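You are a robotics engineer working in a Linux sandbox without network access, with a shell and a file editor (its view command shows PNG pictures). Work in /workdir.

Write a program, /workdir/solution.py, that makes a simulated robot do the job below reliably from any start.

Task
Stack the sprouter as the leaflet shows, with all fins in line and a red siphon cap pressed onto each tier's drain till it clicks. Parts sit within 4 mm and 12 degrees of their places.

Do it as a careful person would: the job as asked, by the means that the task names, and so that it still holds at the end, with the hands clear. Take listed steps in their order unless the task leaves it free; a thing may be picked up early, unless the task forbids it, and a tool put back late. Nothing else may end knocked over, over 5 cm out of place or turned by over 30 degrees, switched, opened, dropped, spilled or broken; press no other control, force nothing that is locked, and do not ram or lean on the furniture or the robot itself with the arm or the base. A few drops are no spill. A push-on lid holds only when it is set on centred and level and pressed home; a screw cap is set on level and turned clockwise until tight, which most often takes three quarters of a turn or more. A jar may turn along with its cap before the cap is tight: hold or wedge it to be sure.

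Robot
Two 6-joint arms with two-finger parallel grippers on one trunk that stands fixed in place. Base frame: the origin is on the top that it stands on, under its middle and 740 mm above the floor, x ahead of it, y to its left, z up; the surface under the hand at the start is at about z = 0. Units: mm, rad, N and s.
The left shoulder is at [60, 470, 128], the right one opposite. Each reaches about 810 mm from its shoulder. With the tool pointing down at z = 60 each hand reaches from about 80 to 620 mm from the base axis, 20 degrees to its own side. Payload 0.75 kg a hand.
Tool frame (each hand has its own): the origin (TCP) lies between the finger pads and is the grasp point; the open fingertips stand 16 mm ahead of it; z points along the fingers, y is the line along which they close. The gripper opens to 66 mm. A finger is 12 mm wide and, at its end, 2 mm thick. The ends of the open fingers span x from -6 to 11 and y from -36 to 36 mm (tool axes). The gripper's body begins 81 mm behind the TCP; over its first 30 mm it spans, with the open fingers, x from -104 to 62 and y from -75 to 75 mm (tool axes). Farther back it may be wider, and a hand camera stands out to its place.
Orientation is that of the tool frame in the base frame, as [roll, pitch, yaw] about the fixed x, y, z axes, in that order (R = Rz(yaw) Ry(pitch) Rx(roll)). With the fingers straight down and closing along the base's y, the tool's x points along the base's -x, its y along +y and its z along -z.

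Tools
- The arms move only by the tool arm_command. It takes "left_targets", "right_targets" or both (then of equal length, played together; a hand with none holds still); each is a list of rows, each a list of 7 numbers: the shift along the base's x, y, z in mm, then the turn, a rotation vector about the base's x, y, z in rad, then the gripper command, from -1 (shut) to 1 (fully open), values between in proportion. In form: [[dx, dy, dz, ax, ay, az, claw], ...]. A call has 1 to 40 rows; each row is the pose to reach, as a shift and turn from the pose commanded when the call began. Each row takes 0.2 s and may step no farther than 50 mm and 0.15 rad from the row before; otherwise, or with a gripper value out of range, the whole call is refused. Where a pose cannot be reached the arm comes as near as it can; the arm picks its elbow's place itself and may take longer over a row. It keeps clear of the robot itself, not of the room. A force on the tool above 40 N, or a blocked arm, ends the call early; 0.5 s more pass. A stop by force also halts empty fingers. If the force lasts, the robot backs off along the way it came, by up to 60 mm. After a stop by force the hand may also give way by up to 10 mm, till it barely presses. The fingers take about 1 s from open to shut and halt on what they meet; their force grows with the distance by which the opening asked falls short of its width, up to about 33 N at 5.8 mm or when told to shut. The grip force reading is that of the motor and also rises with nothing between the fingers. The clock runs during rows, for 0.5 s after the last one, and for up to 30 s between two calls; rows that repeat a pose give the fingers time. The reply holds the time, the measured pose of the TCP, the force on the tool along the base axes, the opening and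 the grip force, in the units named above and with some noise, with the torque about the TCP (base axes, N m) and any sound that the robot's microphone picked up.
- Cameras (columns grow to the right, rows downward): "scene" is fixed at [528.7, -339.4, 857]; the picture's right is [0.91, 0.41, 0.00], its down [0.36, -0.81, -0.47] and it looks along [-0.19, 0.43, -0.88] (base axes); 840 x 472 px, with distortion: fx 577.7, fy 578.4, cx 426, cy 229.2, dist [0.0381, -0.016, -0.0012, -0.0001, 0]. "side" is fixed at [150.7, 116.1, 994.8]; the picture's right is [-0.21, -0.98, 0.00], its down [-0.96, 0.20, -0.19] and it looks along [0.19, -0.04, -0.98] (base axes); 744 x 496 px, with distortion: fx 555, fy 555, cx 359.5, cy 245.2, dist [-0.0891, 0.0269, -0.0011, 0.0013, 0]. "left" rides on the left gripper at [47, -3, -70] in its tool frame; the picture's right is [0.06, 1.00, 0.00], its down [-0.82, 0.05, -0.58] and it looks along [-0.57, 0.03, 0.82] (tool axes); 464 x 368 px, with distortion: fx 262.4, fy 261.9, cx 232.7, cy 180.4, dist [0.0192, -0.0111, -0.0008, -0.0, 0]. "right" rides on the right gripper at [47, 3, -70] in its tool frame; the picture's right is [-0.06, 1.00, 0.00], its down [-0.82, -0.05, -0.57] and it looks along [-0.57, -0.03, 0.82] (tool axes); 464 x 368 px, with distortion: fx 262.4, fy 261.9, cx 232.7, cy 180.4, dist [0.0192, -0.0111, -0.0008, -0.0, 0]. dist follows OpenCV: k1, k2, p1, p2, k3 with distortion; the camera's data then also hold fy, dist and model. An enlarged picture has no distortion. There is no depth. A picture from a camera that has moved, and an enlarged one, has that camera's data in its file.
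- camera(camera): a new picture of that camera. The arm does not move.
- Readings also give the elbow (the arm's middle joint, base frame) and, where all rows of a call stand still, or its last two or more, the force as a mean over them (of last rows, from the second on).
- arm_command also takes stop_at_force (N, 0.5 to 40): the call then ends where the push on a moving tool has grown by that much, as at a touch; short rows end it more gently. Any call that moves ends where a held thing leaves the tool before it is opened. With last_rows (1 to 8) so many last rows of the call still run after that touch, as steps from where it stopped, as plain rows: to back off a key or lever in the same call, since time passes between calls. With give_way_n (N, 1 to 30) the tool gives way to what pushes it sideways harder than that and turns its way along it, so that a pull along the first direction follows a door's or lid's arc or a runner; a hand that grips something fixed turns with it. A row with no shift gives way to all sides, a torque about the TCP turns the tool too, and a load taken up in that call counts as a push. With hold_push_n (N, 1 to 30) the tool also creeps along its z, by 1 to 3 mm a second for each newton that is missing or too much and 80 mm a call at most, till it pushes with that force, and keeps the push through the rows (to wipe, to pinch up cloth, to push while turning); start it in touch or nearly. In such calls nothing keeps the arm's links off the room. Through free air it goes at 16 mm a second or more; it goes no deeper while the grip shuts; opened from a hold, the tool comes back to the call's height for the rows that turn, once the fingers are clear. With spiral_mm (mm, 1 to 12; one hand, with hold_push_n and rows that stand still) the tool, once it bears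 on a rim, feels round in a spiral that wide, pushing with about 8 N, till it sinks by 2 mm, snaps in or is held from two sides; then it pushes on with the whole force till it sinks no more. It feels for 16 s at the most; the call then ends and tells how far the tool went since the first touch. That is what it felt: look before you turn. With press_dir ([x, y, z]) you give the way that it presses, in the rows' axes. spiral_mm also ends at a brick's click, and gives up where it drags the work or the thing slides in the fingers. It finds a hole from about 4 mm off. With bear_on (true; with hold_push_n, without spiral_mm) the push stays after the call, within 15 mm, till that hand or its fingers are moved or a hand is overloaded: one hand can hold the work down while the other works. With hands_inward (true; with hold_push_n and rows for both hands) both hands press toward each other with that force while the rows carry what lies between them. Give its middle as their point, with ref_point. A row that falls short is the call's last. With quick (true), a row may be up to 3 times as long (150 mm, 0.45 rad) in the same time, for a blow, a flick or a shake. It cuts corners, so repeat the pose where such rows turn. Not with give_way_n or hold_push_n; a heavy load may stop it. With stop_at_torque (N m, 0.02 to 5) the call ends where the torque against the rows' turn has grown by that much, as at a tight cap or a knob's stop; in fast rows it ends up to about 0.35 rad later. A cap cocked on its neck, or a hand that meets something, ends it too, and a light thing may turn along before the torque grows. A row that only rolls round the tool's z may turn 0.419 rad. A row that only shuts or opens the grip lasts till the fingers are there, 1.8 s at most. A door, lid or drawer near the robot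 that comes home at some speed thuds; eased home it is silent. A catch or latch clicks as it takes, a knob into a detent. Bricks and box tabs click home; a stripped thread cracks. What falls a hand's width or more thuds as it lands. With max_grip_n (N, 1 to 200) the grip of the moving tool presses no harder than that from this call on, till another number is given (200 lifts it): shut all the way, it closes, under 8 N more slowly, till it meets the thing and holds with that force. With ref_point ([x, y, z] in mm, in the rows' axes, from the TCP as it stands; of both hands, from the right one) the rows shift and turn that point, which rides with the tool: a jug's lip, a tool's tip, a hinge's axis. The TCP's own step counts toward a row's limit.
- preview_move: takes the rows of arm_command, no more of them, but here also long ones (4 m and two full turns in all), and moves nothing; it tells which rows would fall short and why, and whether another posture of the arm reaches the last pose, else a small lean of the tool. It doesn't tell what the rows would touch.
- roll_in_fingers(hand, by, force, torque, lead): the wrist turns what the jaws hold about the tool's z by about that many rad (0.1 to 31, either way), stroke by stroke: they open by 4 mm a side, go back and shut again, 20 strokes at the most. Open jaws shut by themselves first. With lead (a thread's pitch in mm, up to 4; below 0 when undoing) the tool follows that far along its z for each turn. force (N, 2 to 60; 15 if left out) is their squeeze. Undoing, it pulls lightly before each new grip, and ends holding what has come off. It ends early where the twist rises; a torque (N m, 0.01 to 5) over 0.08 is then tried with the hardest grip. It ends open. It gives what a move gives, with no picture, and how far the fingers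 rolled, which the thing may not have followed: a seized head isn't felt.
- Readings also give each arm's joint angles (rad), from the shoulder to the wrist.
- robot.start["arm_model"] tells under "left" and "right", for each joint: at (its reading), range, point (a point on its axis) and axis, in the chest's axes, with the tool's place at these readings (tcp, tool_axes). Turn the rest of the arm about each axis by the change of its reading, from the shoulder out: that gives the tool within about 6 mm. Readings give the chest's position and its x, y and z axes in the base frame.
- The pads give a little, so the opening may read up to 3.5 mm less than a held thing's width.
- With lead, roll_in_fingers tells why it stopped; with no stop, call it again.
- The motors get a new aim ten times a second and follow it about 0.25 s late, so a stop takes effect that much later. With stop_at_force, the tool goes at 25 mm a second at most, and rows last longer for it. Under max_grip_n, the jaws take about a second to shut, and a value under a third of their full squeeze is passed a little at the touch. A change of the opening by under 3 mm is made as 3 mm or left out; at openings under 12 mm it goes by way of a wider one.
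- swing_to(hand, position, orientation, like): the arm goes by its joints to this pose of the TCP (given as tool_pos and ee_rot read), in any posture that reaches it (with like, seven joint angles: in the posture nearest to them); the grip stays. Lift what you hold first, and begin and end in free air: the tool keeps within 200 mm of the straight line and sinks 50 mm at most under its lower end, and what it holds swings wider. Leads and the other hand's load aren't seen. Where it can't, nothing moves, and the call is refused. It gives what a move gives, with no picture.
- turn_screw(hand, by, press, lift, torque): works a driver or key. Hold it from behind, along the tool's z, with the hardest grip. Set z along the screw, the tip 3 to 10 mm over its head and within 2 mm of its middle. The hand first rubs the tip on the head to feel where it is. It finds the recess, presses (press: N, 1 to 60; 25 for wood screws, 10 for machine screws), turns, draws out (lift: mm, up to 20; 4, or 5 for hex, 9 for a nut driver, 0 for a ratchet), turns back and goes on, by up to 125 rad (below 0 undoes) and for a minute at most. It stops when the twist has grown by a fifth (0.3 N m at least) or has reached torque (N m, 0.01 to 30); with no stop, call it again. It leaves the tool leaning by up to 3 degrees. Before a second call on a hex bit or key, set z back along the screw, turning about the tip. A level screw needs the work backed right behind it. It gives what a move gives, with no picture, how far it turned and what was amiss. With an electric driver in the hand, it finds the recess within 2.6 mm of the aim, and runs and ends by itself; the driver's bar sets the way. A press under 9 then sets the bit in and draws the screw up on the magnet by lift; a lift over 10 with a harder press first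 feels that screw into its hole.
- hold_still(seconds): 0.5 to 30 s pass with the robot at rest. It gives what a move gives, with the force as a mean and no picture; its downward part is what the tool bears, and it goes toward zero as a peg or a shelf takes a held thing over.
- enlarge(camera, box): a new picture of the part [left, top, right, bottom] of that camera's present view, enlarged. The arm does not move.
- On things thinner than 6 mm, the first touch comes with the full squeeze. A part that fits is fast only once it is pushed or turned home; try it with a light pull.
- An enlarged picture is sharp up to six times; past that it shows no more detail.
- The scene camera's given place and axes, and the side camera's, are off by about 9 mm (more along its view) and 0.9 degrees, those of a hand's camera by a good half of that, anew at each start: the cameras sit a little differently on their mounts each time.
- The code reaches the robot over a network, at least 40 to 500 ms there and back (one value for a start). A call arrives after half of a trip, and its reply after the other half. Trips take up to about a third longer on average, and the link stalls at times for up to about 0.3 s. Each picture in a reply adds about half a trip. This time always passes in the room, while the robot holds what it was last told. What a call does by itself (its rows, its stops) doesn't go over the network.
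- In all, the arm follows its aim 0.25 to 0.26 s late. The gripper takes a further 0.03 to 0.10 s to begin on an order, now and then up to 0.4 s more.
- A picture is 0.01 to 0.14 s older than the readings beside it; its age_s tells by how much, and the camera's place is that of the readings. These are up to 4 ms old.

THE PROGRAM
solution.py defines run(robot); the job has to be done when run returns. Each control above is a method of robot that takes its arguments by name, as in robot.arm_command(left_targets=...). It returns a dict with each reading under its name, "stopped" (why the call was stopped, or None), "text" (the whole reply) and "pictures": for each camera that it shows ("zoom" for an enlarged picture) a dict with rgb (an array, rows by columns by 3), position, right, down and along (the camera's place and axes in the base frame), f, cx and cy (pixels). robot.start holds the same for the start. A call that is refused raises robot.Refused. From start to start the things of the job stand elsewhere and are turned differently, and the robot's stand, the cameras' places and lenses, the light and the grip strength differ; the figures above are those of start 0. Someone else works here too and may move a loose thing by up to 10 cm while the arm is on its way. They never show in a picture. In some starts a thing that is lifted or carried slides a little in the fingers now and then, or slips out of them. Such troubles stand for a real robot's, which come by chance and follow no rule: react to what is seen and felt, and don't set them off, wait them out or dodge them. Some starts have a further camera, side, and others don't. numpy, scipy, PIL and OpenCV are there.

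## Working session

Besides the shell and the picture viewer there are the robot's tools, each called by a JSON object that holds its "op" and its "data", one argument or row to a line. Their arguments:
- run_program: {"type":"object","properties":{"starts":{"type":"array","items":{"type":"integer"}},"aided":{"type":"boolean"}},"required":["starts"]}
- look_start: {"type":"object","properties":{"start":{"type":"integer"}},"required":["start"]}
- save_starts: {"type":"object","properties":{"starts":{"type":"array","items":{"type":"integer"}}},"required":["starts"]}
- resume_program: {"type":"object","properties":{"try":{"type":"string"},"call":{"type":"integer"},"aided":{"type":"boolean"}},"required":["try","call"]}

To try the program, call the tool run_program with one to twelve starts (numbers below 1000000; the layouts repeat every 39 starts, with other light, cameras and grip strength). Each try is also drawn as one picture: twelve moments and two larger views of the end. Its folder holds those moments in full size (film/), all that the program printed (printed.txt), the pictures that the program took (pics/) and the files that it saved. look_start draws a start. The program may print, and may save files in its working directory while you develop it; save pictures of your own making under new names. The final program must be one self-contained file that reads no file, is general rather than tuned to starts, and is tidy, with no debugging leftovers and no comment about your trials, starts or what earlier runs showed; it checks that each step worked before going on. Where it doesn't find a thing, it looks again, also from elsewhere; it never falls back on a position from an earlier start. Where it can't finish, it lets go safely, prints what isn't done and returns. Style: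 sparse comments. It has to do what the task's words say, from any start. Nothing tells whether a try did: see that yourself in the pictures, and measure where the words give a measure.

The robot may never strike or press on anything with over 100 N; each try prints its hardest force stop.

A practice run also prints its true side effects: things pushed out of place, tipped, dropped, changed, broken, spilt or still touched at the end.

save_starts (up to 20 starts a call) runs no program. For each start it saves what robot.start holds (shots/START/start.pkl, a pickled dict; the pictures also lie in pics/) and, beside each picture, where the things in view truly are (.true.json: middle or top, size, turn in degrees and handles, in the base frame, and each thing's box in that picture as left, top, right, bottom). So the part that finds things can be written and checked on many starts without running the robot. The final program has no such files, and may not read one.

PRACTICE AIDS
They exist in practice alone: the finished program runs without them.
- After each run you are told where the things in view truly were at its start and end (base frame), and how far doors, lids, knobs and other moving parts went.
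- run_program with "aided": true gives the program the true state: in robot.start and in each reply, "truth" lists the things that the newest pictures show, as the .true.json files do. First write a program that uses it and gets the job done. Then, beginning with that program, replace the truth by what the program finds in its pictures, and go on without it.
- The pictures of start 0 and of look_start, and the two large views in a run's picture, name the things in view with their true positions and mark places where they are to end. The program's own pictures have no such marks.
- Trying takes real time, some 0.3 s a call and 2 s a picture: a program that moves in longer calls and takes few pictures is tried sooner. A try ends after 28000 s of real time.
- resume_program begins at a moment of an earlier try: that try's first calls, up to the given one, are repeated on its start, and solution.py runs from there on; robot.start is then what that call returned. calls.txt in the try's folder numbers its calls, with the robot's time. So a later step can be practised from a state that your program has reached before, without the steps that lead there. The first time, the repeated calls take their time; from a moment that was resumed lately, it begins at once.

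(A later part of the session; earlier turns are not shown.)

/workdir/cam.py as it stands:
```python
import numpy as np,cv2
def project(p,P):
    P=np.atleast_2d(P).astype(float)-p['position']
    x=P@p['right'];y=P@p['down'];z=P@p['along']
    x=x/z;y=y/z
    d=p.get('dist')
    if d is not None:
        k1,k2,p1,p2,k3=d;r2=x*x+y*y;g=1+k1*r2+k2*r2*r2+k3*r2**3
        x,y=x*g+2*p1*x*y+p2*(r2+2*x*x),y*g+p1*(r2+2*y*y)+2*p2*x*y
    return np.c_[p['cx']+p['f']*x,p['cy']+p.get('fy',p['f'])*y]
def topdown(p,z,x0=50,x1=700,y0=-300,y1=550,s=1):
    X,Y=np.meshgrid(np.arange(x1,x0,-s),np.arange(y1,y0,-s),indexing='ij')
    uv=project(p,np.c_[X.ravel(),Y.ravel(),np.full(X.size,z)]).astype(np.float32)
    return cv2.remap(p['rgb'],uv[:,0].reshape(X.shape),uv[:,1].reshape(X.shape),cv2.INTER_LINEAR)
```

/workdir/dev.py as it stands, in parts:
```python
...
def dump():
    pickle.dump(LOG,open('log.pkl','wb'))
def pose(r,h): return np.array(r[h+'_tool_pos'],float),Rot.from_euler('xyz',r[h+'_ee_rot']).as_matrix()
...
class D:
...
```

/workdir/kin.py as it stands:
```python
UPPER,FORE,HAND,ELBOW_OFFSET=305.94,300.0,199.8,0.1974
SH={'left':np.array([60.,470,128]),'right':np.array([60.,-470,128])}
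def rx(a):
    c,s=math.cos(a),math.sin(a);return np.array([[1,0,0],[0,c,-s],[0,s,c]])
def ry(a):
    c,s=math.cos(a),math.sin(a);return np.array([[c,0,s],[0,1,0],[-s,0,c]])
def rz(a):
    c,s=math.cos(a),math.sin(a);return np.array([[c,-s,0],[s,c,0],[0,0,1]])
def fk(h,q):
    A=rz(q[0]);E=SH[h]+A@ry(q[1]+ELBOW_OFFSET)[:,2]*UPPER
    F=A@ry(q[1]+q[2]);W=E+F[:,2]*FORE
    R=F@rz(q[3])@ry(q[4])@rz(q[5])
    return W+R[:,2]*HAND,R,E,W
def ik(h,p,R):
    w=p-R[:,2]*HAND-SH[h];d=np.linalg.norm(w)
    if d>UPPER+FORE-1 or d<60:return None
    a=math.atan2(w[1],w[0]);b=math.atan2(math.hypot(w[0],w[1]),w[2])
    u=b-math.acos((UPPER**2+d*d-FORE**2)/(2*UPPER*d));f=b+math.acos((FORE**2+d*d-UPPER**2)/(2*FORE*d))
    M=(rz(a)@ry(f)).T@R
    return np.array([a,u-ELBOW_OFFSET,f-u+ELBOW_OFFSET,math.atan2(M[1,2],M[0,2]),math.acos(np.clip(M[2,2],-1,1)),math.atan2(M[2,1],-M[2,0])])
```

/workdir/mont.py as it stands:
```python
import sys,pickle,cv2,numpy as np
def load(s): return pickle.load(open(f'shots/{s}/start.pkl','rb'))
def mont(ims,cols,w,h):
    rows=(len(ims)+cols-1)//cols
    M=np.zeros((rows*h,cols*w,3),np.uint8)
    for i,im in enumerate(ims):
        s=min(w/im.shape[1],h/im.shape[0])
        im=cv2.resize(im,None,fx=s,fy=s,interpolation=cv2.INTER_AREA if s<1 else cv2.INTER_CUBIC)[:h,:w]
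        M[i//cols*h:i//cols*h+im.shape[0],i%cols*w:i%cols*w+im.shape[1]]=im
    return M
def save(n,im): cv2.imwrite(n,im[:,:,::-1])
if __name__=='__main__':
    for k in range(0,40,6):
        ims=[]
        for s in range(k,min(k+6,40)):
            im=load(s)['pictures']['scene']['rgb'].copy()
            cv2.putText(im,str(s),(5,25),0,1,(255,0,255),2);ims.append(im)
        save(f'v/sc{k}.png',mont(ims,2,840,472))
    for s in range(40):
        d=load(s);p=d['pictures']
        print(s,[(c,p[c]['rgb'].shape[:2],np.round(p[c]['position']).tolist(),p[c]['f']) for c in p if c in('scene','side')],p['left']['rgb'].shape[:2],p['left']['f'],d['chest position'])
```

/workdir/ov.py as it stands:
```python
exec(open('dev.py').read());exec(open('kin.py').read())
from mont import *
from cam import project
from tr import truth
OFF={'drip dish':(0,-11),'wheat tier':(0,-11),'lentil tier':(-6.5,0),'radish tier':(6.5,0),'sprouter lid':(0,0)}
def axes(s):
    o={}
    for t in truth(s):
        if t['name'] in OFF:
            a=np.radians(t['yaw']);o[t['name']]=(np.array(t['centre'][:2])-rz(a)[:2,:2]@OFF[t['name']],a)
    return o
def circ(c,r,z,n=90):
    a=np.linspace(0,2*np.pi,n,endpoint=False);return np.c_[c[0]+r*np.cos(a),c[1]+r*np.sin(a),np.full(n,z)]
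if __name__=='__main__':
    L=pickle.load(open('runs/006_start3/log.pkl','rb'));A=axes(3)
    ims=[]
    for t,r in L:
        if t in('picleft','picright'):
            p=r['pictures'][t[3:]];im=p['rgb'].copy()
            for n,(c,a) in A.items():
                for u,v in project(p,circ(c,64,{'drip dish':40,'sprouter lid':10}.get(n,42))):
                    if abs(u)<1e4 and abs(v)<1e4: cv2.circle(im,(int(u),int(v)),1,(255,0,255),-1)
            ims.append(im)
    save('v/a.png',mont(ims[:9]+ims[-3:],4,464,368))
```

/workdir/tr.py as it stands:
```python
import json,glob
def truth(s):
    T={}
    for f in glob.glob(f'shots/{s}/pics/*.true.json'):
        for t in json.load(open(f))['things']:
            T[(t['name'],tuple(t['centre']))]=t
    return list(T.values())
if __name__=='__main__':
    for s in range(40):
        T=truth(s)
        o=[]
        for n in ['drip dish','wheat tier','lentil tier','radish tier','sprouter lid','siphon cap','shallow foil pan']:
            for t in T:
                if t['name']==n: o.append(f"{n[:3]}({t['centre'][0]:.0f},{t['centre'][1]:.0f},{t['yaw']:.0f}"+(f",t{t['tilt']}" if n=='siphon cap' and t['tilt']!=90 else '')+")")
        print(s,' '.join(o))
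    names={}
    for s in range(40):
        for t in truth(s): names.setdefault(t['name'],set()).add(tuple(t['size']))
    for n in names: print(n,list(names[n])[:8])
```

View /workdir/v/a.png

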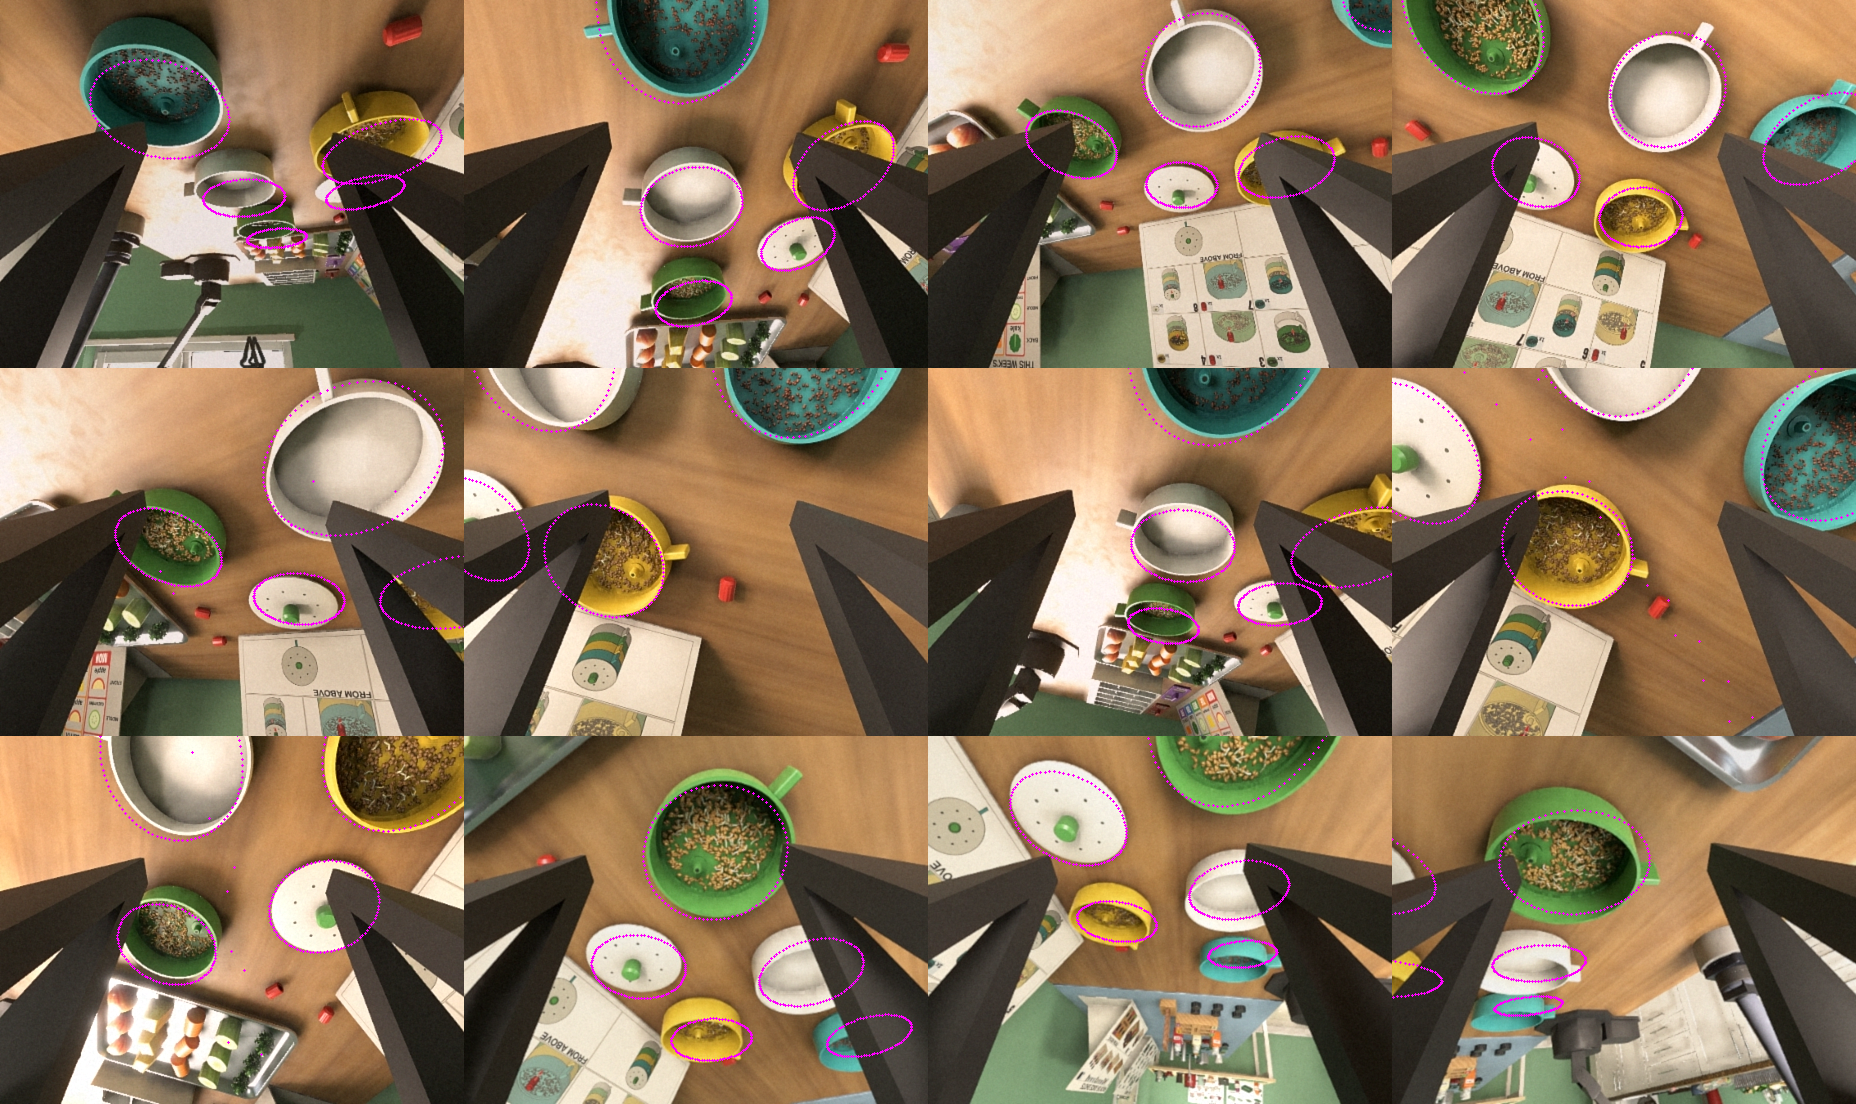

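```bash
cd /workdir; cat > fit0.py <<'E'
from ov import *
from scipy.optimize import least_squares
def campose(p): return np.array(p['position']),np.c_[p['right'],p['down'],p['along']]
def ortho(R):
    u,_,v=np.linalg.svd(R);return u@v
def proj(p,C,R,X):
    Y=(X-C)@R;x=Y[:,0]/Y[:,2];y=Y[:,1]/Y[:,2]
    d=p.get('dist')
    if d is not None:
        k1,k2,p1,p2,k3=d;r2=np.minimum(x*x+y*y,2);g=1+k1*r2+k2*r2*r2
        x,y=x*g+2*p1*x*y+p2*(r2+2*x*x),y*g+p1*(r2+2*y*y)+2*p2*x*y
    return np.c_[p['cx']+p['f']*x,p['cy']+p.get('fy',p['f'])*y]
G=dict(R=64,H=42,h0=6,Rd=64,Hd=40,hd=1,Rl=64,Hl=10,hl=7)
def dims(n,G):
    return (G['Rd'],G['hd'],G['Hd']) if n=='drip dish' else (G['Rl'],G['hl'],G['Hl']) if n=='sprouter lid' else (G['R'],G['h0'],G['H'])
def sil(A,C,N=72):
    out=[]
    for i,(n,(c,a)) in enumerate(A.items()):
        t=np.arange(N)*2*np.pi/N;u=np.c_[np.cos(t),np.sin(t)]
        face=((C[:2]-c-64*u)*u).sum(1)>0
        out.append(np.c_[np.full(N,i),t,~face])
    return np.vstack(out)
def pts(A,S,G,dt=0):
    c=np.array([v[0] for v in A.values()]);D=np.array([dims(n,G) for n in A]);i=S[:,0].astype(int)
    t=S[:,1]+dt
    return np.c_[c[i,0]+D[i,0]*np.cos(t),c[i,1]+D[i,0]*np.sin(t),np.where(S[:,2]>0,D[i,2],D[i,1])]
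def feat(rgb):
    f=cv2.GaussianBlur(rgb.astype(np.float32),(0,0),.7)
    return np.dstack([f,])
def samp(F,P):
    return cv2.remap(F,P[...,0].astype(np.float32),P[...,1].astype(np.float32),cv2.INTER_LINEAR,borderMode=cv2.BORDER_REPLICATE)
def fingermask(p):
    m=np.zeros(p['rgb'].shape[:2],np.uint8)
    cv2.fillPoly(m,[np.array([[0,165],[135,116],[153,118],[154,155],[75,368],[0,368]]),np.array([[464,190],[342,128],[322,130],[318,165],[365,368],[464,368]])],1)
    return cv2.dilate(m,np.ones((15,15),np.uint8))
def chroma(f):
    l=np.log(f+12);return np.stack([l[...,0]-l[...,1],l[...,1]-l[...,2],.25*l.mean(-1)],-1)
def fitcam(p,A,G,show=False):
    C,R=campose(p);R=ortho(R);F=feat(p['rgb']);M=fingermask(p);H,W=M.shape
    def geo(C,R):
        S=sil(A,C);X=pts(A,S,G);ok=(X-C)@R[:,2]>40
        S=S[ok];u=proj(p,C,R,pts(A,S,G));t=proj(p,C,R,pts(A,S,G,.01))-u;n=np.c_[t[:,1],-t[:,0]];n/=np.linalg.norm(n,axis=1)[:,None]+1e-9
        ok=(u[:,0]>5)&(u[:,0]<W-6)&(u[:,1]>5)&(u[:,1]<H-6)
        S,u,n,t=S[ok],u[ok],n[ok],t[ok];ok=(M[u[:,1].astype(int),u[:,0].astype(int)]==0)
        return S[ok],u[ok],n[ok]
    K=chroma(F);best=None
    S,u,n=geo(C,R)
    if len(S)<60:return None
    gx=cv2.Sobel(K,cv2.CV_32F,1,0)/8;gy=cv2.Sobel(K,cv2.CV_32F,0,1)/8
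    gx=cv2.GaussianBlur(gx,(0,0),1.2);gy=cv2.GaussianBlur(gy,(0,0),1.2)
    X=pts(A,S,G);cand=[(a,b,c) for a in np.arange(-4.5,4.6,.5) for b in np.arange(-4.5,4.6,.5) for c in np.arange(-4,4.1,1)]
    U=np.array([proj(p,C,R@Rot.from_rotvec(w,degrees=True).as_matrix(),X) for w in cand])
    e=np.linalg.norm(samp(gx,U)*n[:,0,None]+samp(gy,U)*n[:,1,None],axis=2);sc=np.minimum(e,.08).sum(1)
    R=R@Rot.from_rotvec(cand[sc.argmax()],degrees=True).as_matrix()
    for k,s in((7,3),(5,2),(4,1),(3,.6),(2.5,.4),(2,.3)):
        S,u,n=geo(C,R);o=np.arange(-k-1,k+1.01,.25)
        pr=samp(F,u[:,None]+o[None,:,None]*n[:,None])
        c=chroma(pr);g=np.linalg.norm(c[:,4:]-c[:,:-4],axis=2);j=g[:,2:-2].argmax(1)+2
        ii=np.arange(len(j));st=g[ii,j]
        # refine on linear colour step
        a=pr[ii,np.clip(j+2-8,0,len(o)-1)];b=pr[ii,np.clip(j+2+8,0,len(o)-1)];dv=b-a
        gl=((pr[:,4:]-pr[:,:-4])*dv[:,None]).sum(2);w=np.maximum(gl,0)**2*(np.abs(np.arange(gl.shape[1])-j[:,None])<=6)
        off=(w*o[2:-2]).sum(1)/(w.sum(1)+1e-9)
        ok=(st>.05)&(j>2)&(j<g.shape[1]-3);q=u+off[:,None]*n
        S,q,n=S[ok],q[ok],n[ok];X=pts(A,S,G)
        if len(S)<40:return None
        f=lambda x:((proj(p,C+x[:3],R@Rot.from_rotvec(x[3:]/300).as_matrix(),X)-q)*n).sum(1)
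        r=least_squares(f,np.zeros(6),loss='cauchy',f_scale=s);C=C+r.x[:3];R=R@Rot.from_rotvec(r.x[3:]/300).as_matrix()
    inl=np.abs(r.fun)<.8
    cov=np.linalg.inv(r.jac.T@r.jac)
    return dict(C=C,R=R,S=S,q=q,n=n,inl=inl.sum(),tot=len(S),med=np.median(np.abs(r.fun)),sd=np.sqrt(np.diag(cov)).max())
if __name__=='__main__':
    import sys
    G.update(eval(sys.argv[1]) if len(sys.argv)>1 else {})
    out={}
    for s in(3,10,28):
        L=pickle.load(open(f'runs/006_start{s}/log.pkl','rb'));A=axes(s);out[s]=[]
        for t,r in L:
            if t=='move':m=r
            if t in('picleft','picright'):
                p=r['pictures'][t[3:]];f=fitcam(p,A,G)
                if f:
                    f.update(p=p,m=m,h=t[3:]);out[s].append(f)
        print(s,len(out[s]),np.median([f['med'] for f in out[s]]),np.median([f['inl']/f['tot'] for f in out[s]]))
    pickle.dump(out,open('cal.pkl','wb'))
E
time python3 fit0.py
cat > geo0.py <<'E'
from fit0 import *
from scipy.sparse import lil_matrix
out=pickle.load(open('cal.pkl','rb'))
keys=list(G);res={}
for s in out:
    A=axes(s);Fs=[f for f in out[s] if f['inl']>80 and f['inl']>.55*f['tot']]
    names=list(A)
    def un(x):
        g={k:G[k]+x[i] for i,k in enumerate(keys)};a={n:(A[n][0]+x[9+2*i:11+2*i],0) for i,n in enumerate(names)};return g,a
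    def f(x):
        g,a=un(x);o=[]
        for i,F in enumerate(Fs):
            y=x[19+6*i:25+6*i];o.append(((proj(F['p'],F['C']+y[:3],F['R']@Rot.from_rotvec(y[3:]/300).as_matrix(),pts(a,F['S'],g))-F['q'])*F['n']).sum(1))
        return np.r_[np.concatenate(o),x[9:19]*.5,x[1]*10,x[:9]*.05]
    n=sum(len(F['S']) for F in Fs);sp=lil_matrix((n+20,19+6*len(Fs)));sp[:,:19]=1;k=0
    for i,F in enumerate(Fs):sp[k:k+len(F['S']),19+6*i:25+6*i]=1;k+=len(F['S'])
    r=least_squares(f,np.zeros(sp.shape[1]),jac_sparsity=sp,loss='cauchy',f_scale=.4,max_nfev=40,x_scale='jac')
    g,a=un(r.x);print(s,len(Fs),{k:round(v,2) for k,v in g.items()},dict(zip([n[:4] for n in names],np.round(r.x[9:19].reshape(5,2),1).tolist())),np.median(np.abs(r.fun)))
    res[s]=(g,a)
pickle.dump(res,open('geo.pkl','wb'))
E
time python3 geo0.py
```

```text
3 56 0.1779336155127978 0.9308213716108453
10 56 0.18087887009765183 0.9125927542557835
28 56 0.18893738831627888 0.9139965873542516
3 53 {'R': np.float64(63.94), 'H': np.float64(41.8), 'h0': np.float64(6.06), 'Rd': np.float64(63.99), 'Hd': np.float64(40.1), 'hd': np.float64(1.56), 'Rl': np.float64(64.08), 'Hl': np.float64(9.78), 'hl': np.float64(7.56)} {'drip': [-0.3, -0.1], 'whea': [0.4, 0.1], 'lent': [0.0, 0.0], 'radi': [0.1, 0.1], 'spro': [0.1, -0.5]} 0.16961962281552956
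10 51 {'R': np.float64(63.92), 'H': np.float64(41.86), 'h0': np.float64(5.99), 'Rd': np.float64(64.1), 'Hd': np.float64(40.15), 'hd': np.float64(1.53), 'Rl': np.float64(64.28), 'Hl': np.float64(9.5), 'hl': np.float64(7.58)} {'drip': [0.1, -0.1], 'whea': [-0.1, 0.4], 'lent': [-0.3, 0.1], 'radi': [-0.2, 0.0], 'spro': [0.1, -0.4]} 0.1831383390865049
28 52 {'R': np.float64(63.98), 'H': np.float64(41.63), 'h0': np.float64(5.75), 'Rd': np.float64(64.03), 'Hd': np.float64(40.37), 'hd': np.float64(1.74), 'Rl': np.float64(63.97), 'Hl': np.float64(9.85), 'hl': np.float64(7.67)} {'drip': [0.1, 0.1], 'whea': [-0.4, -0.3], 'lent': [0.0, 0.1], 'radi': [0.1, -0.1], 'spro': [-0.1, 0.0]} 0.15796726068948372
real	0m40.443s
user	0m39.275s
sys	0m2.528s

real	0m21.452s
user	0m21.508s
sys	0m0.108s
```

```bash
cd /workdir; cat > err0.py <<'E'
from fit0 import *
np.set_printoptions(precision=2,suppress=True,linewidth=170)
out=pickle.load(open('cal.pkl','rb'))
def data(s,h):
    D=[]
    for f in out[s]:
        if f['h']!=h or f['inl']<80 or f['inl']<.7*f['tot']:continue
        p,R=pose(f['m'],h);C0,R0=campose(f['p']);R0=ortho(R0)
        D.append(dict(q=ik(h,p,R),qc=ik(h,*f['m']['cmd']),p=p,R=R,C0=C0,R0=R0,C=f['C'],Rc=f['R'],sd=f['sd']))
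    return D
if __name__=='__main__':
  for s,h in((3,'left'),(10,'left')):
    D=data(s,h)
    for d in D[:16]:
        dR=d['Rc']@d['R0'].T;pt=d['C']+dR@(d['p']-d['C0']);Rt=dR@d['R']
        qt=ik(h,pt,Rt)
        print(d['q'],'dp',pt-d['p'],'dR',np.degrees(Rot.from_matrix(dR).as_rotvec()),'dq',np.degrees(qt-d['q']),'lag',np.degrees(d['q']-d['qc']))
    print()
E
python3 err0.py
```

```text
[ 0.09 -0.1   1.89 -0.39  1.49  2.08] dp [ 0.12 -0.81  2.  ] dR [-2.35  0.47  2.58] dq [ 1.35 -0.18  0.49 -2.44  0.09 -0.79] lag [ 0.49  0.62 -0.67  0.24  2.29 -0.58]
[-0.84 -0.37  1.98  0.14  1.47  0.69] dp [-4.5  -2.19 -1.17] dR [-1.64  0.6   2.36] dq [-0.01 -0.59  0.62 -1.37 -0.53 -2.42] lag [ 1.1   0.39 -0.91 -1.49  1.29  1.54]
[-1.19 -0.14  1.63  0.1   1.43 -0.67] dp [-2.66 -1.94 -0.27] dR [-0.52  1.22  2.3 ] dq [-0.08  0.28 -0.32 -0.79  0.25 -2.49] lag [ 0.31 -0.3   0.36 -0.38  0.24  0.68]
[-1.1   0.39  0.9   0.02  1.85 -1.47] dp [-0.43  0.42  0.31] dR [-0.22  1.17  1.91] dq [ 0.47  0.22 -0.43 -1.19  0.56 -1.77] lag [-0.63 -0.34  0.91  0.79 -0.31  0.09]
[-1.14  0.01  1.73 -0.04  1.16 -0.57] dp [-1.69 -2.06  1.06] dR [-0.34  1.26  2.73] dq [-0.05  0.25 -0.5  -0.63  0.36 -2.77] lag [ 0.24  0.28  0.28 -0.41  0.    0.1 ]
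[-0.4   0.1   1.57 -0.23  1.61 -0.48] dp [ 1.47 -4.47  1.51] dR [-0.24  0.75  2.33] dq [-0.11  0.6  -0.93 -0.85  0.36 -2.53] lag [-0.01 -0.55  0.87 -0.34 -0.09 -0.29]
[-0.55 -0.38  2.04 -0.22  1.44  0.89] dp [-2.69 -3.82  2.02] dR [-1.41  0.81  2.53] dq [ 0.09 -0.49  0.25 -1.51 -0.34 -2.31] lag [ 1.16  0.83 -1.02 -0.98  1.63  0.28]
[-0.67  0.23  1.38 -0.13  1.56 -1.18] dp [ 1.52 -1.66  0.04] dR [-0.37  1.37  2.3 ] dq [ 0.52  0.82 -1.05 -1.21  0.83 -1.88] lag [ 0.22 -0.52  0.95  0.25 -0.1   0.29]
[-0.82  0.58  0.71 -0.06  1.97  0.55] dp [2.81 3.02 0.6 ] dR [-2.    1.85  1.64] dq [ 1.62 -0.47  0.83 -2.91 -0.59 -0.77] lag [ 0.79  0.81 -0.88 -1.37  1.41 -0.42]
[-0.7  -0.    1.61 -0.08  1.63 -0.92] dp [ 0.14 -1.79  0.56] dR [-0.67  1.    2.31] dq [ 0.56  0.32 -0.4  -1.32  0.27 -1.75] lag [-0.22  0.2   0.16  0.04 -0.1   0.15]
[-1.17  0.18  1.27  0.16  1.76  0.8 ] dp [0.4  5.42 1.17] dR [-2.41  2.14  2.04] dq [ 1.85 -1.7   1.77 -3.02 -1.32 -0.73] lag [ 0.62  0.54 -0.72 -1.19  1.43  0.15]
[-1.04  0.04  1.42  0.24  1.64 -1.54] dp [ 0.14  0.08 -0.97] dR [-0.73  1.27  2.35] dq [ 0.75  0.38 -0.51 -1.41  0.54 -1.68] lag [-0.69  0.66 -0.2   0.55  0.22  0.46]
[-0.66  0.13  1.57 -0.02  1.33  1.76] dp [-3.65  0.82  0.07] dR [-2.18  1.02  2.53] dq [ 0.8  -1.04  1.46 -2.2  -1.   -1.42] lag [-0.01  0.77 -1.59 -0.4   2.46 -0.01]
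[-0.34 -0.21  2.02 -0.24  1.29  1.23] dp [ 0.12 -2.59  0.78] dR [-2.23  1.23  2.82] dq [ 1.11  0.05  0.22 -2.54 -0.11 -1.11] lag [ 0.43  1.2  -1.32 -0.8   2.22  1.  ]
[-0.44 -0.17  1.81 -0.21  1.24  1.11] dp [-0.94  1.15 -1.28] dR [-3.    1.19  2.45] dq [ 1.67 -0.65  1.41 -3.15 -1.03 -0.36] lag [ 1.04  0.42 -0.47 -1.47  2.26  1.42]
[-0.41 -0.12  1.63 -0.31  1.64  1.61] dp [-0.71  3.1   7.43] dR [-1.93  1.7   2.09] dq [ 1.91 -0.22 -0.66 -2.49  1.49 -0.89] lag [ 0.19  1.15 -1.13 -0.43  2.35 -0.1 ]

[-1.19 -0.14  1.64  0.1   1.42 -0.67] dp [4.73 3.66 4.69] dR [-1.83 -0.51 -1.38] dq [ 1.41 -1.53  0.99 -0.87 -1.59  2.65] lag [ 0.47 -0.34  0.78 -0.4  -0.31  0.7 ]
[-1.1   0.39  0.89  0.03  1.86 -1.47] dp [-1.3   0.19  0.97] dR [-0.39 -1.51 -1.3 ] dq [-0.65 -1.18  1.71  1.2  -1.59  0.93] lag [-0.71 -0.03  0.34  1.09 -0.01  0.1 ]
[-1.14  0.02  1.73 -0.03  1.15 -0.58] dp [ 2.69 -2.79  3.49] dR [-1.03 -1.18 -1.24] dq [ 0.03 -0.26 -0.12  0.31 -1.    1.29] lag [ 0.25  0.52  0.27  0.04 -0.37 -0.46]
[-0.54 -0.39  2.04 -0.22  1.44  0.9 ] dp [ 1.63 -5.14  0.61] dR [-0.07 -1.6  -1.28] dq [-1.4   0.04 -0.2   0.75 -1.25  0.1 ] lag [ 1.62  0.66 -1.02 -1.23  1.57  0.76]
[-0.82  0.59  0.7  -0.06  1.97  0.55] dp [ -4.12 -10.47   3.8 ] dR [ 0.76 -2.12 -1.34] dq [-2.01  1.44 -3.42  2.16  1.13 -0.08] lag [ 0.75  1.17 -1.61 -1.37  1.52 -0.23]
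[-0.7  -0.    1.61 -0.08  1.63 -0.92] dp [ 1.68 -0.43  0.77] dR [ 0.01 -1.53 -1.47] dq [-0.5  -0.41  0.23  1.08 -0.92  1.  ] lag [-0.39  0.27 -0.19  0.1  -0.02  0.07]
[-1.16  0.18  1.27  0.16  1.76  0.81] dp [ 1.23 -0.61  0.41] dR [-2.39 -0.03 -1.25] dq [ 0.54 -1.48  1.77 -0.92 -2.72  1.28] lag [ 0.82  0.67 -0.82 -1.22  1.31  0.38]
[-1.04  0.04  1.42  0.24  1.64 -1.54] dp [-2.15  2.16  1.86] dR [-0.27 -1.61 -1.69] dq [-0.74 -1.54  1.78  1.19 -1.5   0.74] lag [-0.72  0.78 -0.41  0.56  0.23  0.29]
[-0.66  0.13  1.56 -0.02  1.34  1.76] dp [-1.94 -4.9   2.  ] dR [-0.34 -1.   -1.62] dq [-0.81 -0.38  0.2   0.26 -0.8   0.8 ] lag [ 0.    0.96 -2.19 -0.43  3.   -0.06]
[-0.34 -0.21  2.02 -0.24  1.28  1.23] dp [ 3.95 -6.06  2.31] dR [ 0.04 -0.48 -1.02] dq [-0.95  0.85 -1.32  0.21  0.03  0.02] lag [ 0.32  1.3  -1.25 -0.69  1.89  0.9 ]
[-0.44 -0.17  1.8  -0.21  1.24  1.1 ] dp [-0.46 -4.35  2.42] dR [ 0.25 -1.82 -1.28] dq [-1.16 -0.52  0.23  0.92 -1.2   0.32] lag [ 1.07  0.72 -0.91 -1.4   2.39  1.07]
[-0.77  0.13  1.14  0.02  2.04 -0.13] dp [ 4.51 -1.33  0.78] dR [-0.65 -0.77 -1.27] dq [ 0.18  0.23 -0.59  0.34 -0.68  1.56] lag [ 0.67  0.19 -0.33 -0.83  0.5   0.2 ]
[-0.68 -0.39  1.98 -0.13  1.56 -0.98] dp [2.27 0.96 0.31] dR [-0.06 -1.62 -1.42] dq [-0.28 -0.52  0.28  0.97 -0.91  1.26] lag [-0.44 -0.18 -0.52  0.35  0.26  0.  ]
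[-0.83  0.55  0.91  0.08  1.95  1.92] dp [-3.06 -5.83  0.08] dR [-0.54 -0.23 -1.4 ] dq [-0.77  0.04 -0.18 -0.04 -0.46  0.61] lag [ 0.46  2.   -2.56 -0.45  2.97 -0.48]
[-1.01  0.32  1.11  0.1   1.56 -1.53] dp [-1.97 -0.03  2.85] dR [ 0.04 -1.66 -1.38] dq [-0.75 -0.97  1.1   1.32 -1.06  0.7 ] lag [-0.16 -0.11  0.61  0.71 -0.18  0.24]
[-0.95  0.11  1.37 -0.17  1.75 -0.12] dp [ 1.5  -4.28 -0.44] dR [-0.75 -1.47 -1.21] dq [-0.61  0.01 -0.08  0.86 -1.26  0.89] lag [ 0.81 -0.39  0.82 -0.64 -0.23  0.57]
```

```bash
cd /workdir; cat > err1.py <<'E'
from fit0 import *
np.set_printoptions(precision=2,suppress=True,linewidth=170)
out=pickle.load(open('cal.pkl','rb'));geo=pickle.load(open('geo.pkl','rb'))
def ev(w):return Rot.from_rotvec(w).as_matrix()
def jaxes(h,q):
    p,R,E,W=fk(h,q);A=rz(q[0]);F=A@ry(q[1]+q[2])
    return [(SH[h],np.array([0,0,1.])),(SH[h],A[:,1]),(E,A[:,1]),(W,F[:,2]),(W,(F@rz(q[3]))[:,1]),(W,R[:,2])]
def grav(h,q):
    p,R,E,W=fk(h,q);ax=jaxes(h,q)
    ms=[(0,0,p),(1,.8,(SH[h]+E)/2+(E-SH[h])*.2),(2,.7,(E+W)/2),(4,.3,W+R[:,2]*40),(5,.55,W+R[:,2]*95-R[:,0]*20)]
    return np.array([sum(np.cross(c-o,[0,0,-9.81e-3*m])@a for k,m,c in ms if k>=j) for j,(o,a) in enumerate(ax)])
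def data(s,h):
    D=[];g,A=geo[s];prev=None
    for f in out[s]:
        if f['h']!=h:continue
        p,R=pose(f['m'],h);q=ik(h,p,R);dq=q-prev if prev is not None else q*0;prev=q
        if f['inl']<80 or f['inl']<.7*f['tot']:continue
        C0,R0=campose(f['p']);R0=ortho(R0);X=pts(A,f['S'],g)
        fn=lambda x:((proj(f['p'],f['C']+x[:3],ev(x[3:]/300)@f['R'],X)-f['q'])*f['n']).sum(1)
        r=least_squares(fn,np.zeros(6),loss='cauchy',f_scale=.3)
        C=f['C']+r.x[:3];Rc=ev(r.x[3:]/300)@f['R']
        Wt=np.linalg.cholesky(np.linalg.inv(np.linalg.inv(r.jac.T@r.jac)*.8**2+np.diag([.3**2]*6))).T
        D.append(dict(q=q,qc=ik(h,*f['m']['cmd']),dq=dq,p=p,R=R,C0=C0,R0=R0,C=C,Rc=Rc,W=Wt,g=grav(h,q)))
    return D
def fit(D,h,terms,show=False):
    nm=[];sd=[]
    T={'mount':[4]*3+[.02]*3,'off':[.03]*6,'sag':[.01]*6,'back':[.01]*6,'base':[5]*3+[.02]*3,'len':[3]*2,'gain':[.02]*6,'lag':[.5]*6,'tcp':[5]*3+[.03]*3,'sin':[.02]*12,'sin2':[.02]*12}
    idx={};k=0
    for t in terms:idx[t]=slice(k,k+len(T[t]));k+=len(T[t]);sd+=T[t]
    sd=np.array(sd)
    def model(x,d):
        v=lambda t:x[idx[t]] if t in idx else np.zeros(len(T[t]))
        q=d['q']+v('off')+v('sag')*d['g']+v('back')*np.sign(d['dq'])+v('gain')*(d['q']-[0,0,1.5,0,1.5,0])+v('lag')*(d['q']-d['qc'])+v('sin')[:6]*np.sin(d['q'])+v('sin')[6:]*np.cos(d['q'])+v('sin2')[:6]*np.sin(2*d['q'])+v('sin2')[6:]*np.cos(2*d['q'])
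        p,R,E,W=fk(h,q);p=p+v('len')[0]*(E-SH[h])/300+v('len')[1]*(W-E)/300
        B=ev(v('base')[3:]);p=SH[h]+B@(p-SH[h])+v('base')[:3];R=B@R
        R=ev(v('tcp')[3:])@R;p=p+v('tcp')[:3]
        c=d['R'].T@(d['C0']-d['p']);M=d['R'].T@d['R0']
        return p+R@(c+v('mount')[:3]),R@ev(v('mount')[3:])@M
    def raw(x):
        o=[]
        for d in D:
            C,R=model(x,d);o.append(np.r_[C-d['C'],Rot.from_matrix(R@d['Rc'].T).as_rotvec()*300])
        return np.array(o)
    r=least_squares(lambda y:np.r_[np.concatenate([d['W']@e for d,e in zip(D,raw(y*sd))]),y],np.zeros(k),loss='soft_l1')
    e=raw(r.x*sd)
    print(f"{'+'.join(terms):40s} cost {r.cost/len(D):6.2f} med|dC| {np.median(np.linalg.norm(e[:,:3],axis=1)):.2f} med ang {np.median(np.linalg.norm(e[:,3:],axis=1))/300*57.3:.2f}")
    if show:
        for t in terms:
            v=(r.x*sd)[idx[t]];print('    ',t,np.where(np.array(T[t])<.1,np.degrees(v),v))
    return e
if __name__=='__main__':
  for s,h in((3,'left'),(10,'left'),(28,'left')):
    D=data(s,h);print(s,h,len(D))
    for terms in(['mount'],['mount','off'],['mount','tcp'],['mount','off','sag'],['mount','off','back'],['mount','off','gain'],['mount','off','lag'],['mount','off','base','len'],['mount','off','tcp'],['mount','off','sag','back','tcp'],['mount','off','sag','back','base','len','gain','lag']):
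        fit(D,h,terms,len(terms)>4)
E
time python3 err1.py
```

```text
3 left 34
mount                                    cost  30.55 med|dC| 3.95 med ang 1.66
mount+off                                cost   4.22 med|dC| 2.05 med ang 0.32
mount+tcp                                cost  10.45 med|dC| 2.56 med ang 0.63
mount+off+sag                            cost   4.16 med|dC| 2.08 med ang 0.35
mount+off+back                           cost   4.17 med|dC| 2.01 med ang 0.32
mount+off+gain                           cost   4.02 med|dC| 1.86 med ang 0.34
mount+off+lag                            cost   4.16 med|dC| 2.09 med ang 0.32
mount+off+base+len                       cost   3.56 med|dC| 1.68 med ang 0.33
mount+off+tcp                            cost   3.64 med|dC| 1.82 med ang 0.36
mount+off+sag+back+tcp                   cost   3.50 med|dC| 1.71 med ang 0.38
     mount [-0.22 -2.95 -0.27 -0.52 -0.42 -0.37]
     off [ 0.39  0.25  0.54 -1.66  0.3  -1.61]
     sag [ 0.   -0.05 -0.23 -0.3   0.01 -0.13]
     back [-0.01  0.01 -0.01  0.   -0.   -0.  ]
     tcp [ 0.87  2.25 -1.67 -0.14  0.07 -0.06]
mount+off+sag+back+base+len+gain+lag     cost   3.39 med|dC| 1.88 med ang 0.38
     mount [-0.21 -3.08 -0.9  -0.48 -0.47 -0.33]
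     off [ 0.28  0.28  0.27 -1.69  0.23 -1.55]
     sag [ 0.   -0.01 -0.2  -0.21  0.06 -0.1 ]
     back [-0.02  0.03  0.02 -0.01 -0.   -0.02]
     base [ 0.79  1.98 -1.34 -0.1   0.08  0.12]
     len [-0.72 -1.24]
     gain [ 0.   -0.35  0.04  0.1   0.12 -0.  ]
     lag [-0.04  0.05  0.07 -0.07  0.   -0.08]
10 left 28
mount                                    cost  17.82 med|dC| 4.61 med ang 1.24
mount+off                                cost   5.56 med|dC| 2.64 med ang 0.46
mount+tcp                                cost   8.52 med|dC| 2.98 med ang 0.55
mount+off+sag                            cost   5.35 med|dC| 2.51 med ang 0.47
mount+off+back                           cost   5.48 med|dC| 2.72 med ang 0.46
mount+off+gain                           cost   5.36 med|dC| 2.47 med ang 0.46
mount+off+lag                            cost   5.40 med|dC| 2.77 med ang 0.49
mount+off+base+len                       cost   4.51 med|dC| 2.56 med ang 0.49
mount+off+tcp                            cost   4.91 med|dC| 2.86 med ang 0.48
mount+off+sag+back+tcp                   cost   4.81 med|dC| 2.81 med ang 0.50
     mount [-3.07  1.68 -0.64 -0.05 -0.26  0.24]
     off [-0.36 -0.77  0.59  0.75 -0.67  0.76]
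     sag [-0.    0.03 -0.17  0.18  0.12  0.07]
     back [-0.    0.    0.    0.02 -0.01  0.03]
     tcp [-1.55 -0.84 -2.82  0.01  0.49 -0.06]
mount+off+sag+back+base+len+gain+lag     cost   4.36 med|dC| 2.60 med ang 0.45
     mount [-2.5   1.86 -2.58  0.09 -0.45  0.23]
     off [-0.26 -1.51 -0.12  0.7  -0.48  0.85]
     sag [-0.    0.12 -0.07  0.04  0.09  0.11]
     back [ 0.01 -0.08 -0.08  0.01 -0.04  0.02]
     base [-0.91 -2.32 -0.17  0.57  0.92 -0.11]
     len [-2.2  -2.45]
     gain [-0.01 -0.31  0.34  0.1   0.3  -0.01]
     lag [-0.01 -0.13 -0.14 -0.12 -0.15 -0.06]
28 left 33
mount                                    cost  62.53 med|dC| 6.04 med ang 2.85
mount+off                                cost   4.29 med|dC| 1.89 med ang 0.33
mount+tcp                                cost  22.89 med|dC| 4.41 med ang 1.12
mount+off+sag                            cost   3.88 med|dC| 1.68 med ang 0.32
mount+off+back                           cost   4.03 med|dC| 1.90 med ang 0.32
mount+off+gain                           cost   3.69 med|dC| 1.80 med ang 0.33
mount+off+lag                            cost   4.19 med|dC| 1.92 med ang 0.31
mount+off+base+len                       cost   3.27 med|dC| 1.79 med ang 0.33
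mount+off+tcp                            cost   3.27 med|dC| 1.64 med ang 0.29
mount+off+sag+back+tcp                   cost   3.19 med|dC| 1.44 med ang 0.26
     mount [ 5.49  2.81 -4.83  0.05 -0.22  0.2 ]
     off [-1.14  0.2  -0.41  3.53  0.34  0.91]
     sag [-0.   -0.01 -0.01  0.05  0.15 -0.09]
     back [-0.01 -0.03 -0.02 -0.01 -0.01  0.01]
     tcp [-0.6  -2.76 -0.82  0.12  0.16 -0.04]
mount+off+sag+back+base+len+gain+lag     cost   3.00 med|dC| 1.60 med ang 0.28
     mount [ 5.65  2.89 -5.25  0.06 -0.25  0.21]
     off [-0.83  0.27 -0.45  3.53  0.34  0.95]
     sag [ 0.   -0.07 -0.01 -0.11  0.12  0.01]
     back [ 0.   -0.06 -0.02 -0.    0.01 -0.02]
     base [-0.46 -2.83 -0.49  0.34  0.34 -0.35]
     len [ 0.62 -0.79]
     gain [-0.    0.14 -0.04 -0.03  0.03  0.05]
     lag [ 0.07 -0.02  0.01  0.02  0.01 -0.05]
real	0m34.951s
user	0m38.643s
sys	0m0.100s
```

```bash
cd /workdir
cat > geo1.py <<'E'
from fit0 import *
out=pickle.load(open('cal.pkl','rb'));geo=pickle.load(open('geo.pkl','rb'))
def avg(name,z,half=95,s=.4):
    ims=[]
    for st in out:
        c=geo[st][1][name][0];a=axes(st)[name][1]
        X,Y=np.meshgrid(np.arange(-half,half,s),np.arange(half,-half,-s))
        P=np.c_[X.ravel(),Y.ravel(),np.full(X.size,z)]@rz(a).T+[*c,0]
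        for f in out[st]:
            v=np.r_[c,20]-f['C']
            if f['inl']<80 or np.linalg.norm(v)>380 or -v[2]/np.linalg.norm(v)<.72:continue
            u=proj(f['p'],f['C'],f['R'],P).reshape(*X.shape,2)
            im=samp(f['p']['rgb'].astype(np.float32),u)
            ok=(u[...,0]>0)&(u[...,0]<463)&(u[...,1]>0)&(u[...,1]<367)&(samp(fingermask(f['p']),u)==0)
            im[~ok]=np.nan;ims.append(im)
    im=np.nan_to_num(np.nanmean(ims,0)).astype(np.uint8)
    for k in range(-80,81,20):
        j=int((k+half)/s);im[j,::4]=255,0,255;im[::4,j]=255,0,255
    cv2.putText(im,f'{name} z{z} n{len(ims)}',(3,14),0,.5,(255,255,255));return im
import warnings;warnings.simplefilter('ignore')
save('v/a.png',mont([avg(n,z) for n,z in(('wheat tier',24),('lentil tier',24),('radish tier',24),('sprouter lid',10),('wheat tier',39),('lentil tier',39),('radish tier',42),('drip dish',38))],4,475,475))
E
python3 geo1.py
```

```text
(no output)
```

View /workdir/v/a.png

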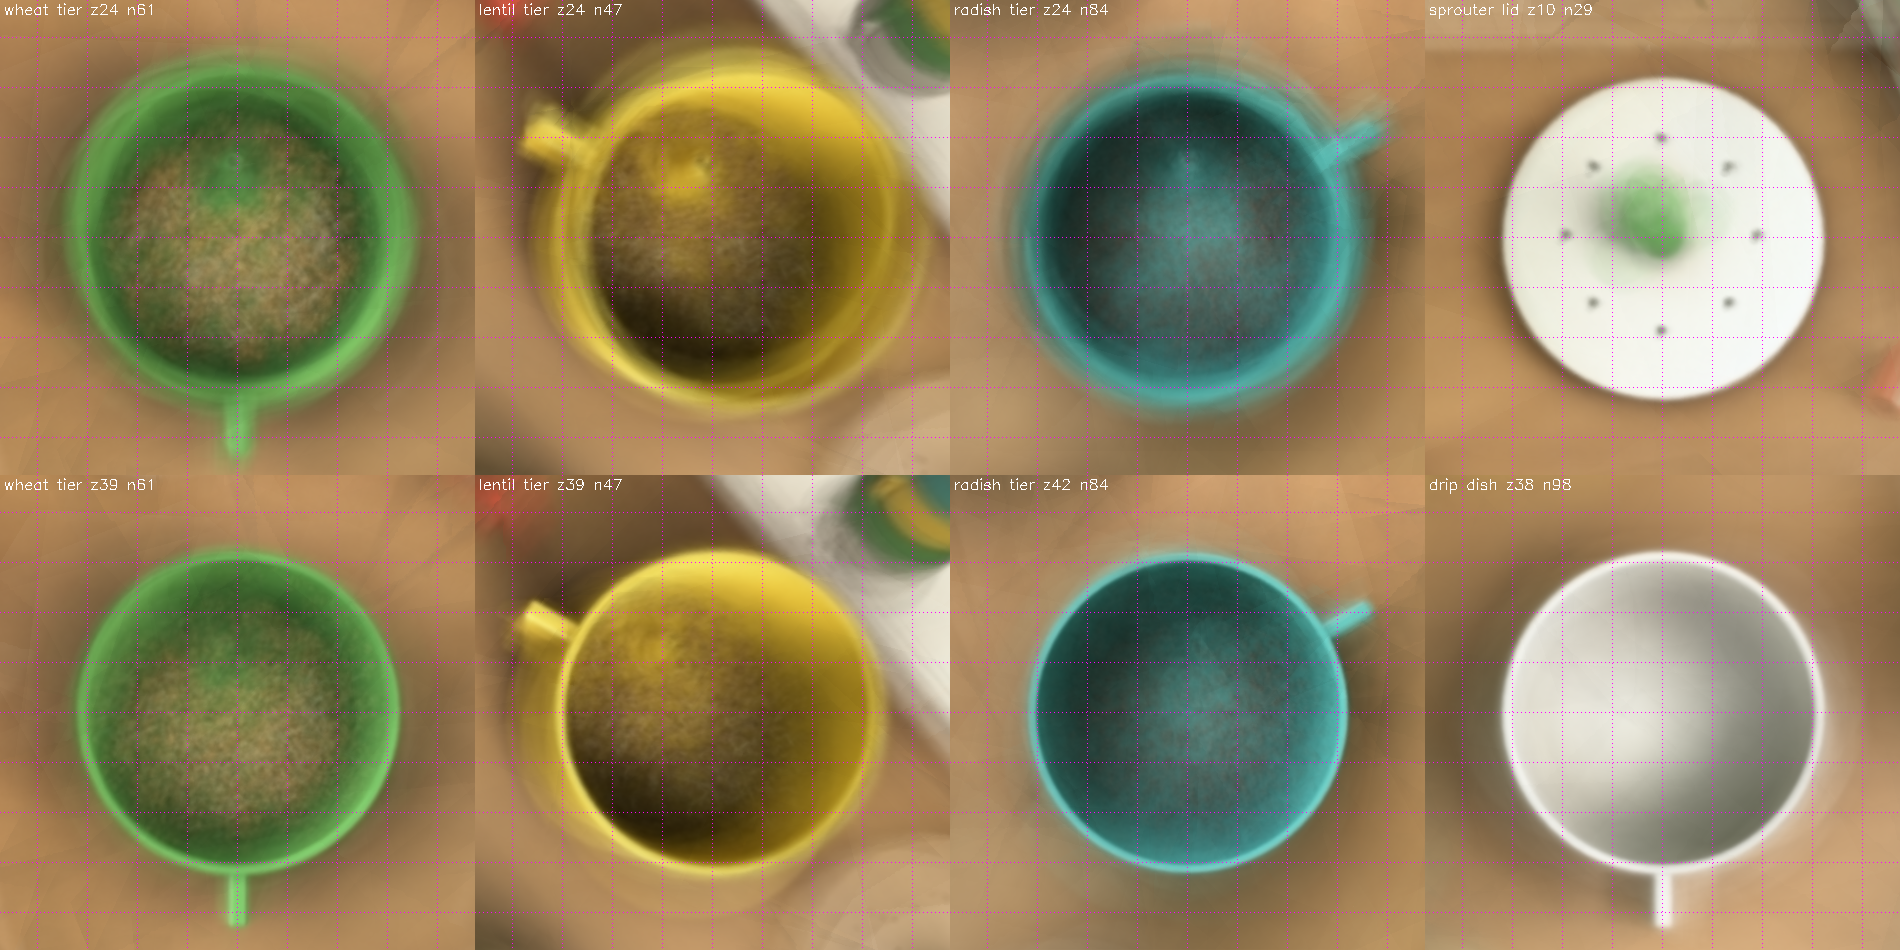

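```bash
cd /workdir; cat > geo2.py <<'E'
from fit0 import *
import warnings;warnings.simplefilter('ignore')
out=pickle.load(open('cal.pkl','rb'));geo=pickle.load(open('geo.pkl','rb'))
def avg(name,O,U,V,half,s,sel,grid=5):
    ims=[];O,U,V=map(np.array,(O,U,V))
    for st in out:
        c=geo[st][1][name][0];a=axes(st)[name][1]
        X,Y=np.meshgrid(np.arange(-half,half,s),np.arange(half,-half,-s))
        P=(O+X.ravel()[:,None]*U+Y.ravel()[:,None]*V)@rz(a).T+[*c,0]
        for f in out[st]:
            v=rz(a).T@(f['C']-np.r_[c,0])-O;d=np.linalg.norm(v)
            if f['inl']<80 or not sel(v/d,d):continue
            u=proj(f['p'],f['C'],f['R'],P).reshape(*X.shape,2)
            im=samp(f['p']['rgb'].astype(np.float32),u)
            ok=(u[...,0]>0)&(u[...,0]<463)&(u[...,1]>0)&(u[...,1]<367)&(samp(fingermask(f['p']),u)==0)
            im[~ok]=np.nan;ims.append(im)
    im=np.nan_to_num(np.nanmean(ims,0));im=np.clip((im-im.min())/(im.max()-im.min())*255,0,255).astype(np.uint8)
    for k in range(-half+grid,half,grid):
        j=int((k+half)/s);im[j,::6]=255,0,255;im[::6,j]=255,0,255
    cv2.putText(im,f'{name[:4]} {O} n{len(ims)}',(3,14),0,.5,(255,255,255));return im
top=lambda v,d:v[2]>.7 and d<350
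ims=[avg('radish tier',[0,30,z],[1,0,0],[0,1,0],15,.1,top) for z in(6,10,18,20,22,24)]
ims+=[avg('sprouter lid',[0,0,34],[1,0,0],[0,1,0],15,.1,lambda v,d:d<450),avg('sprouter lid',[0,0,10],[1,0,0],[0,1,0],15,.1,lambda v,d:d<450)]
u=np.array([np.cos(np.pi/6),np.sin(np.pi/6),0]);w=np.array([-u[1],u[0],0])
ims+=[avg('radish tier',np.round(75*u+[0,0,z],1),u,w,15,.1,top) for z in(38,40)]
ims+=[avg('radish tier',np.round(75*u+s*4*w+[0,0,24],1),u,[0,0,1],30,.2,lambda v,d:s*v@w>.4 and d<450) for s in(1,-1)]
save('v/a.png',mont(ims,6,300,300))
E
python3 geo2.py
```

```text
(no output)
```

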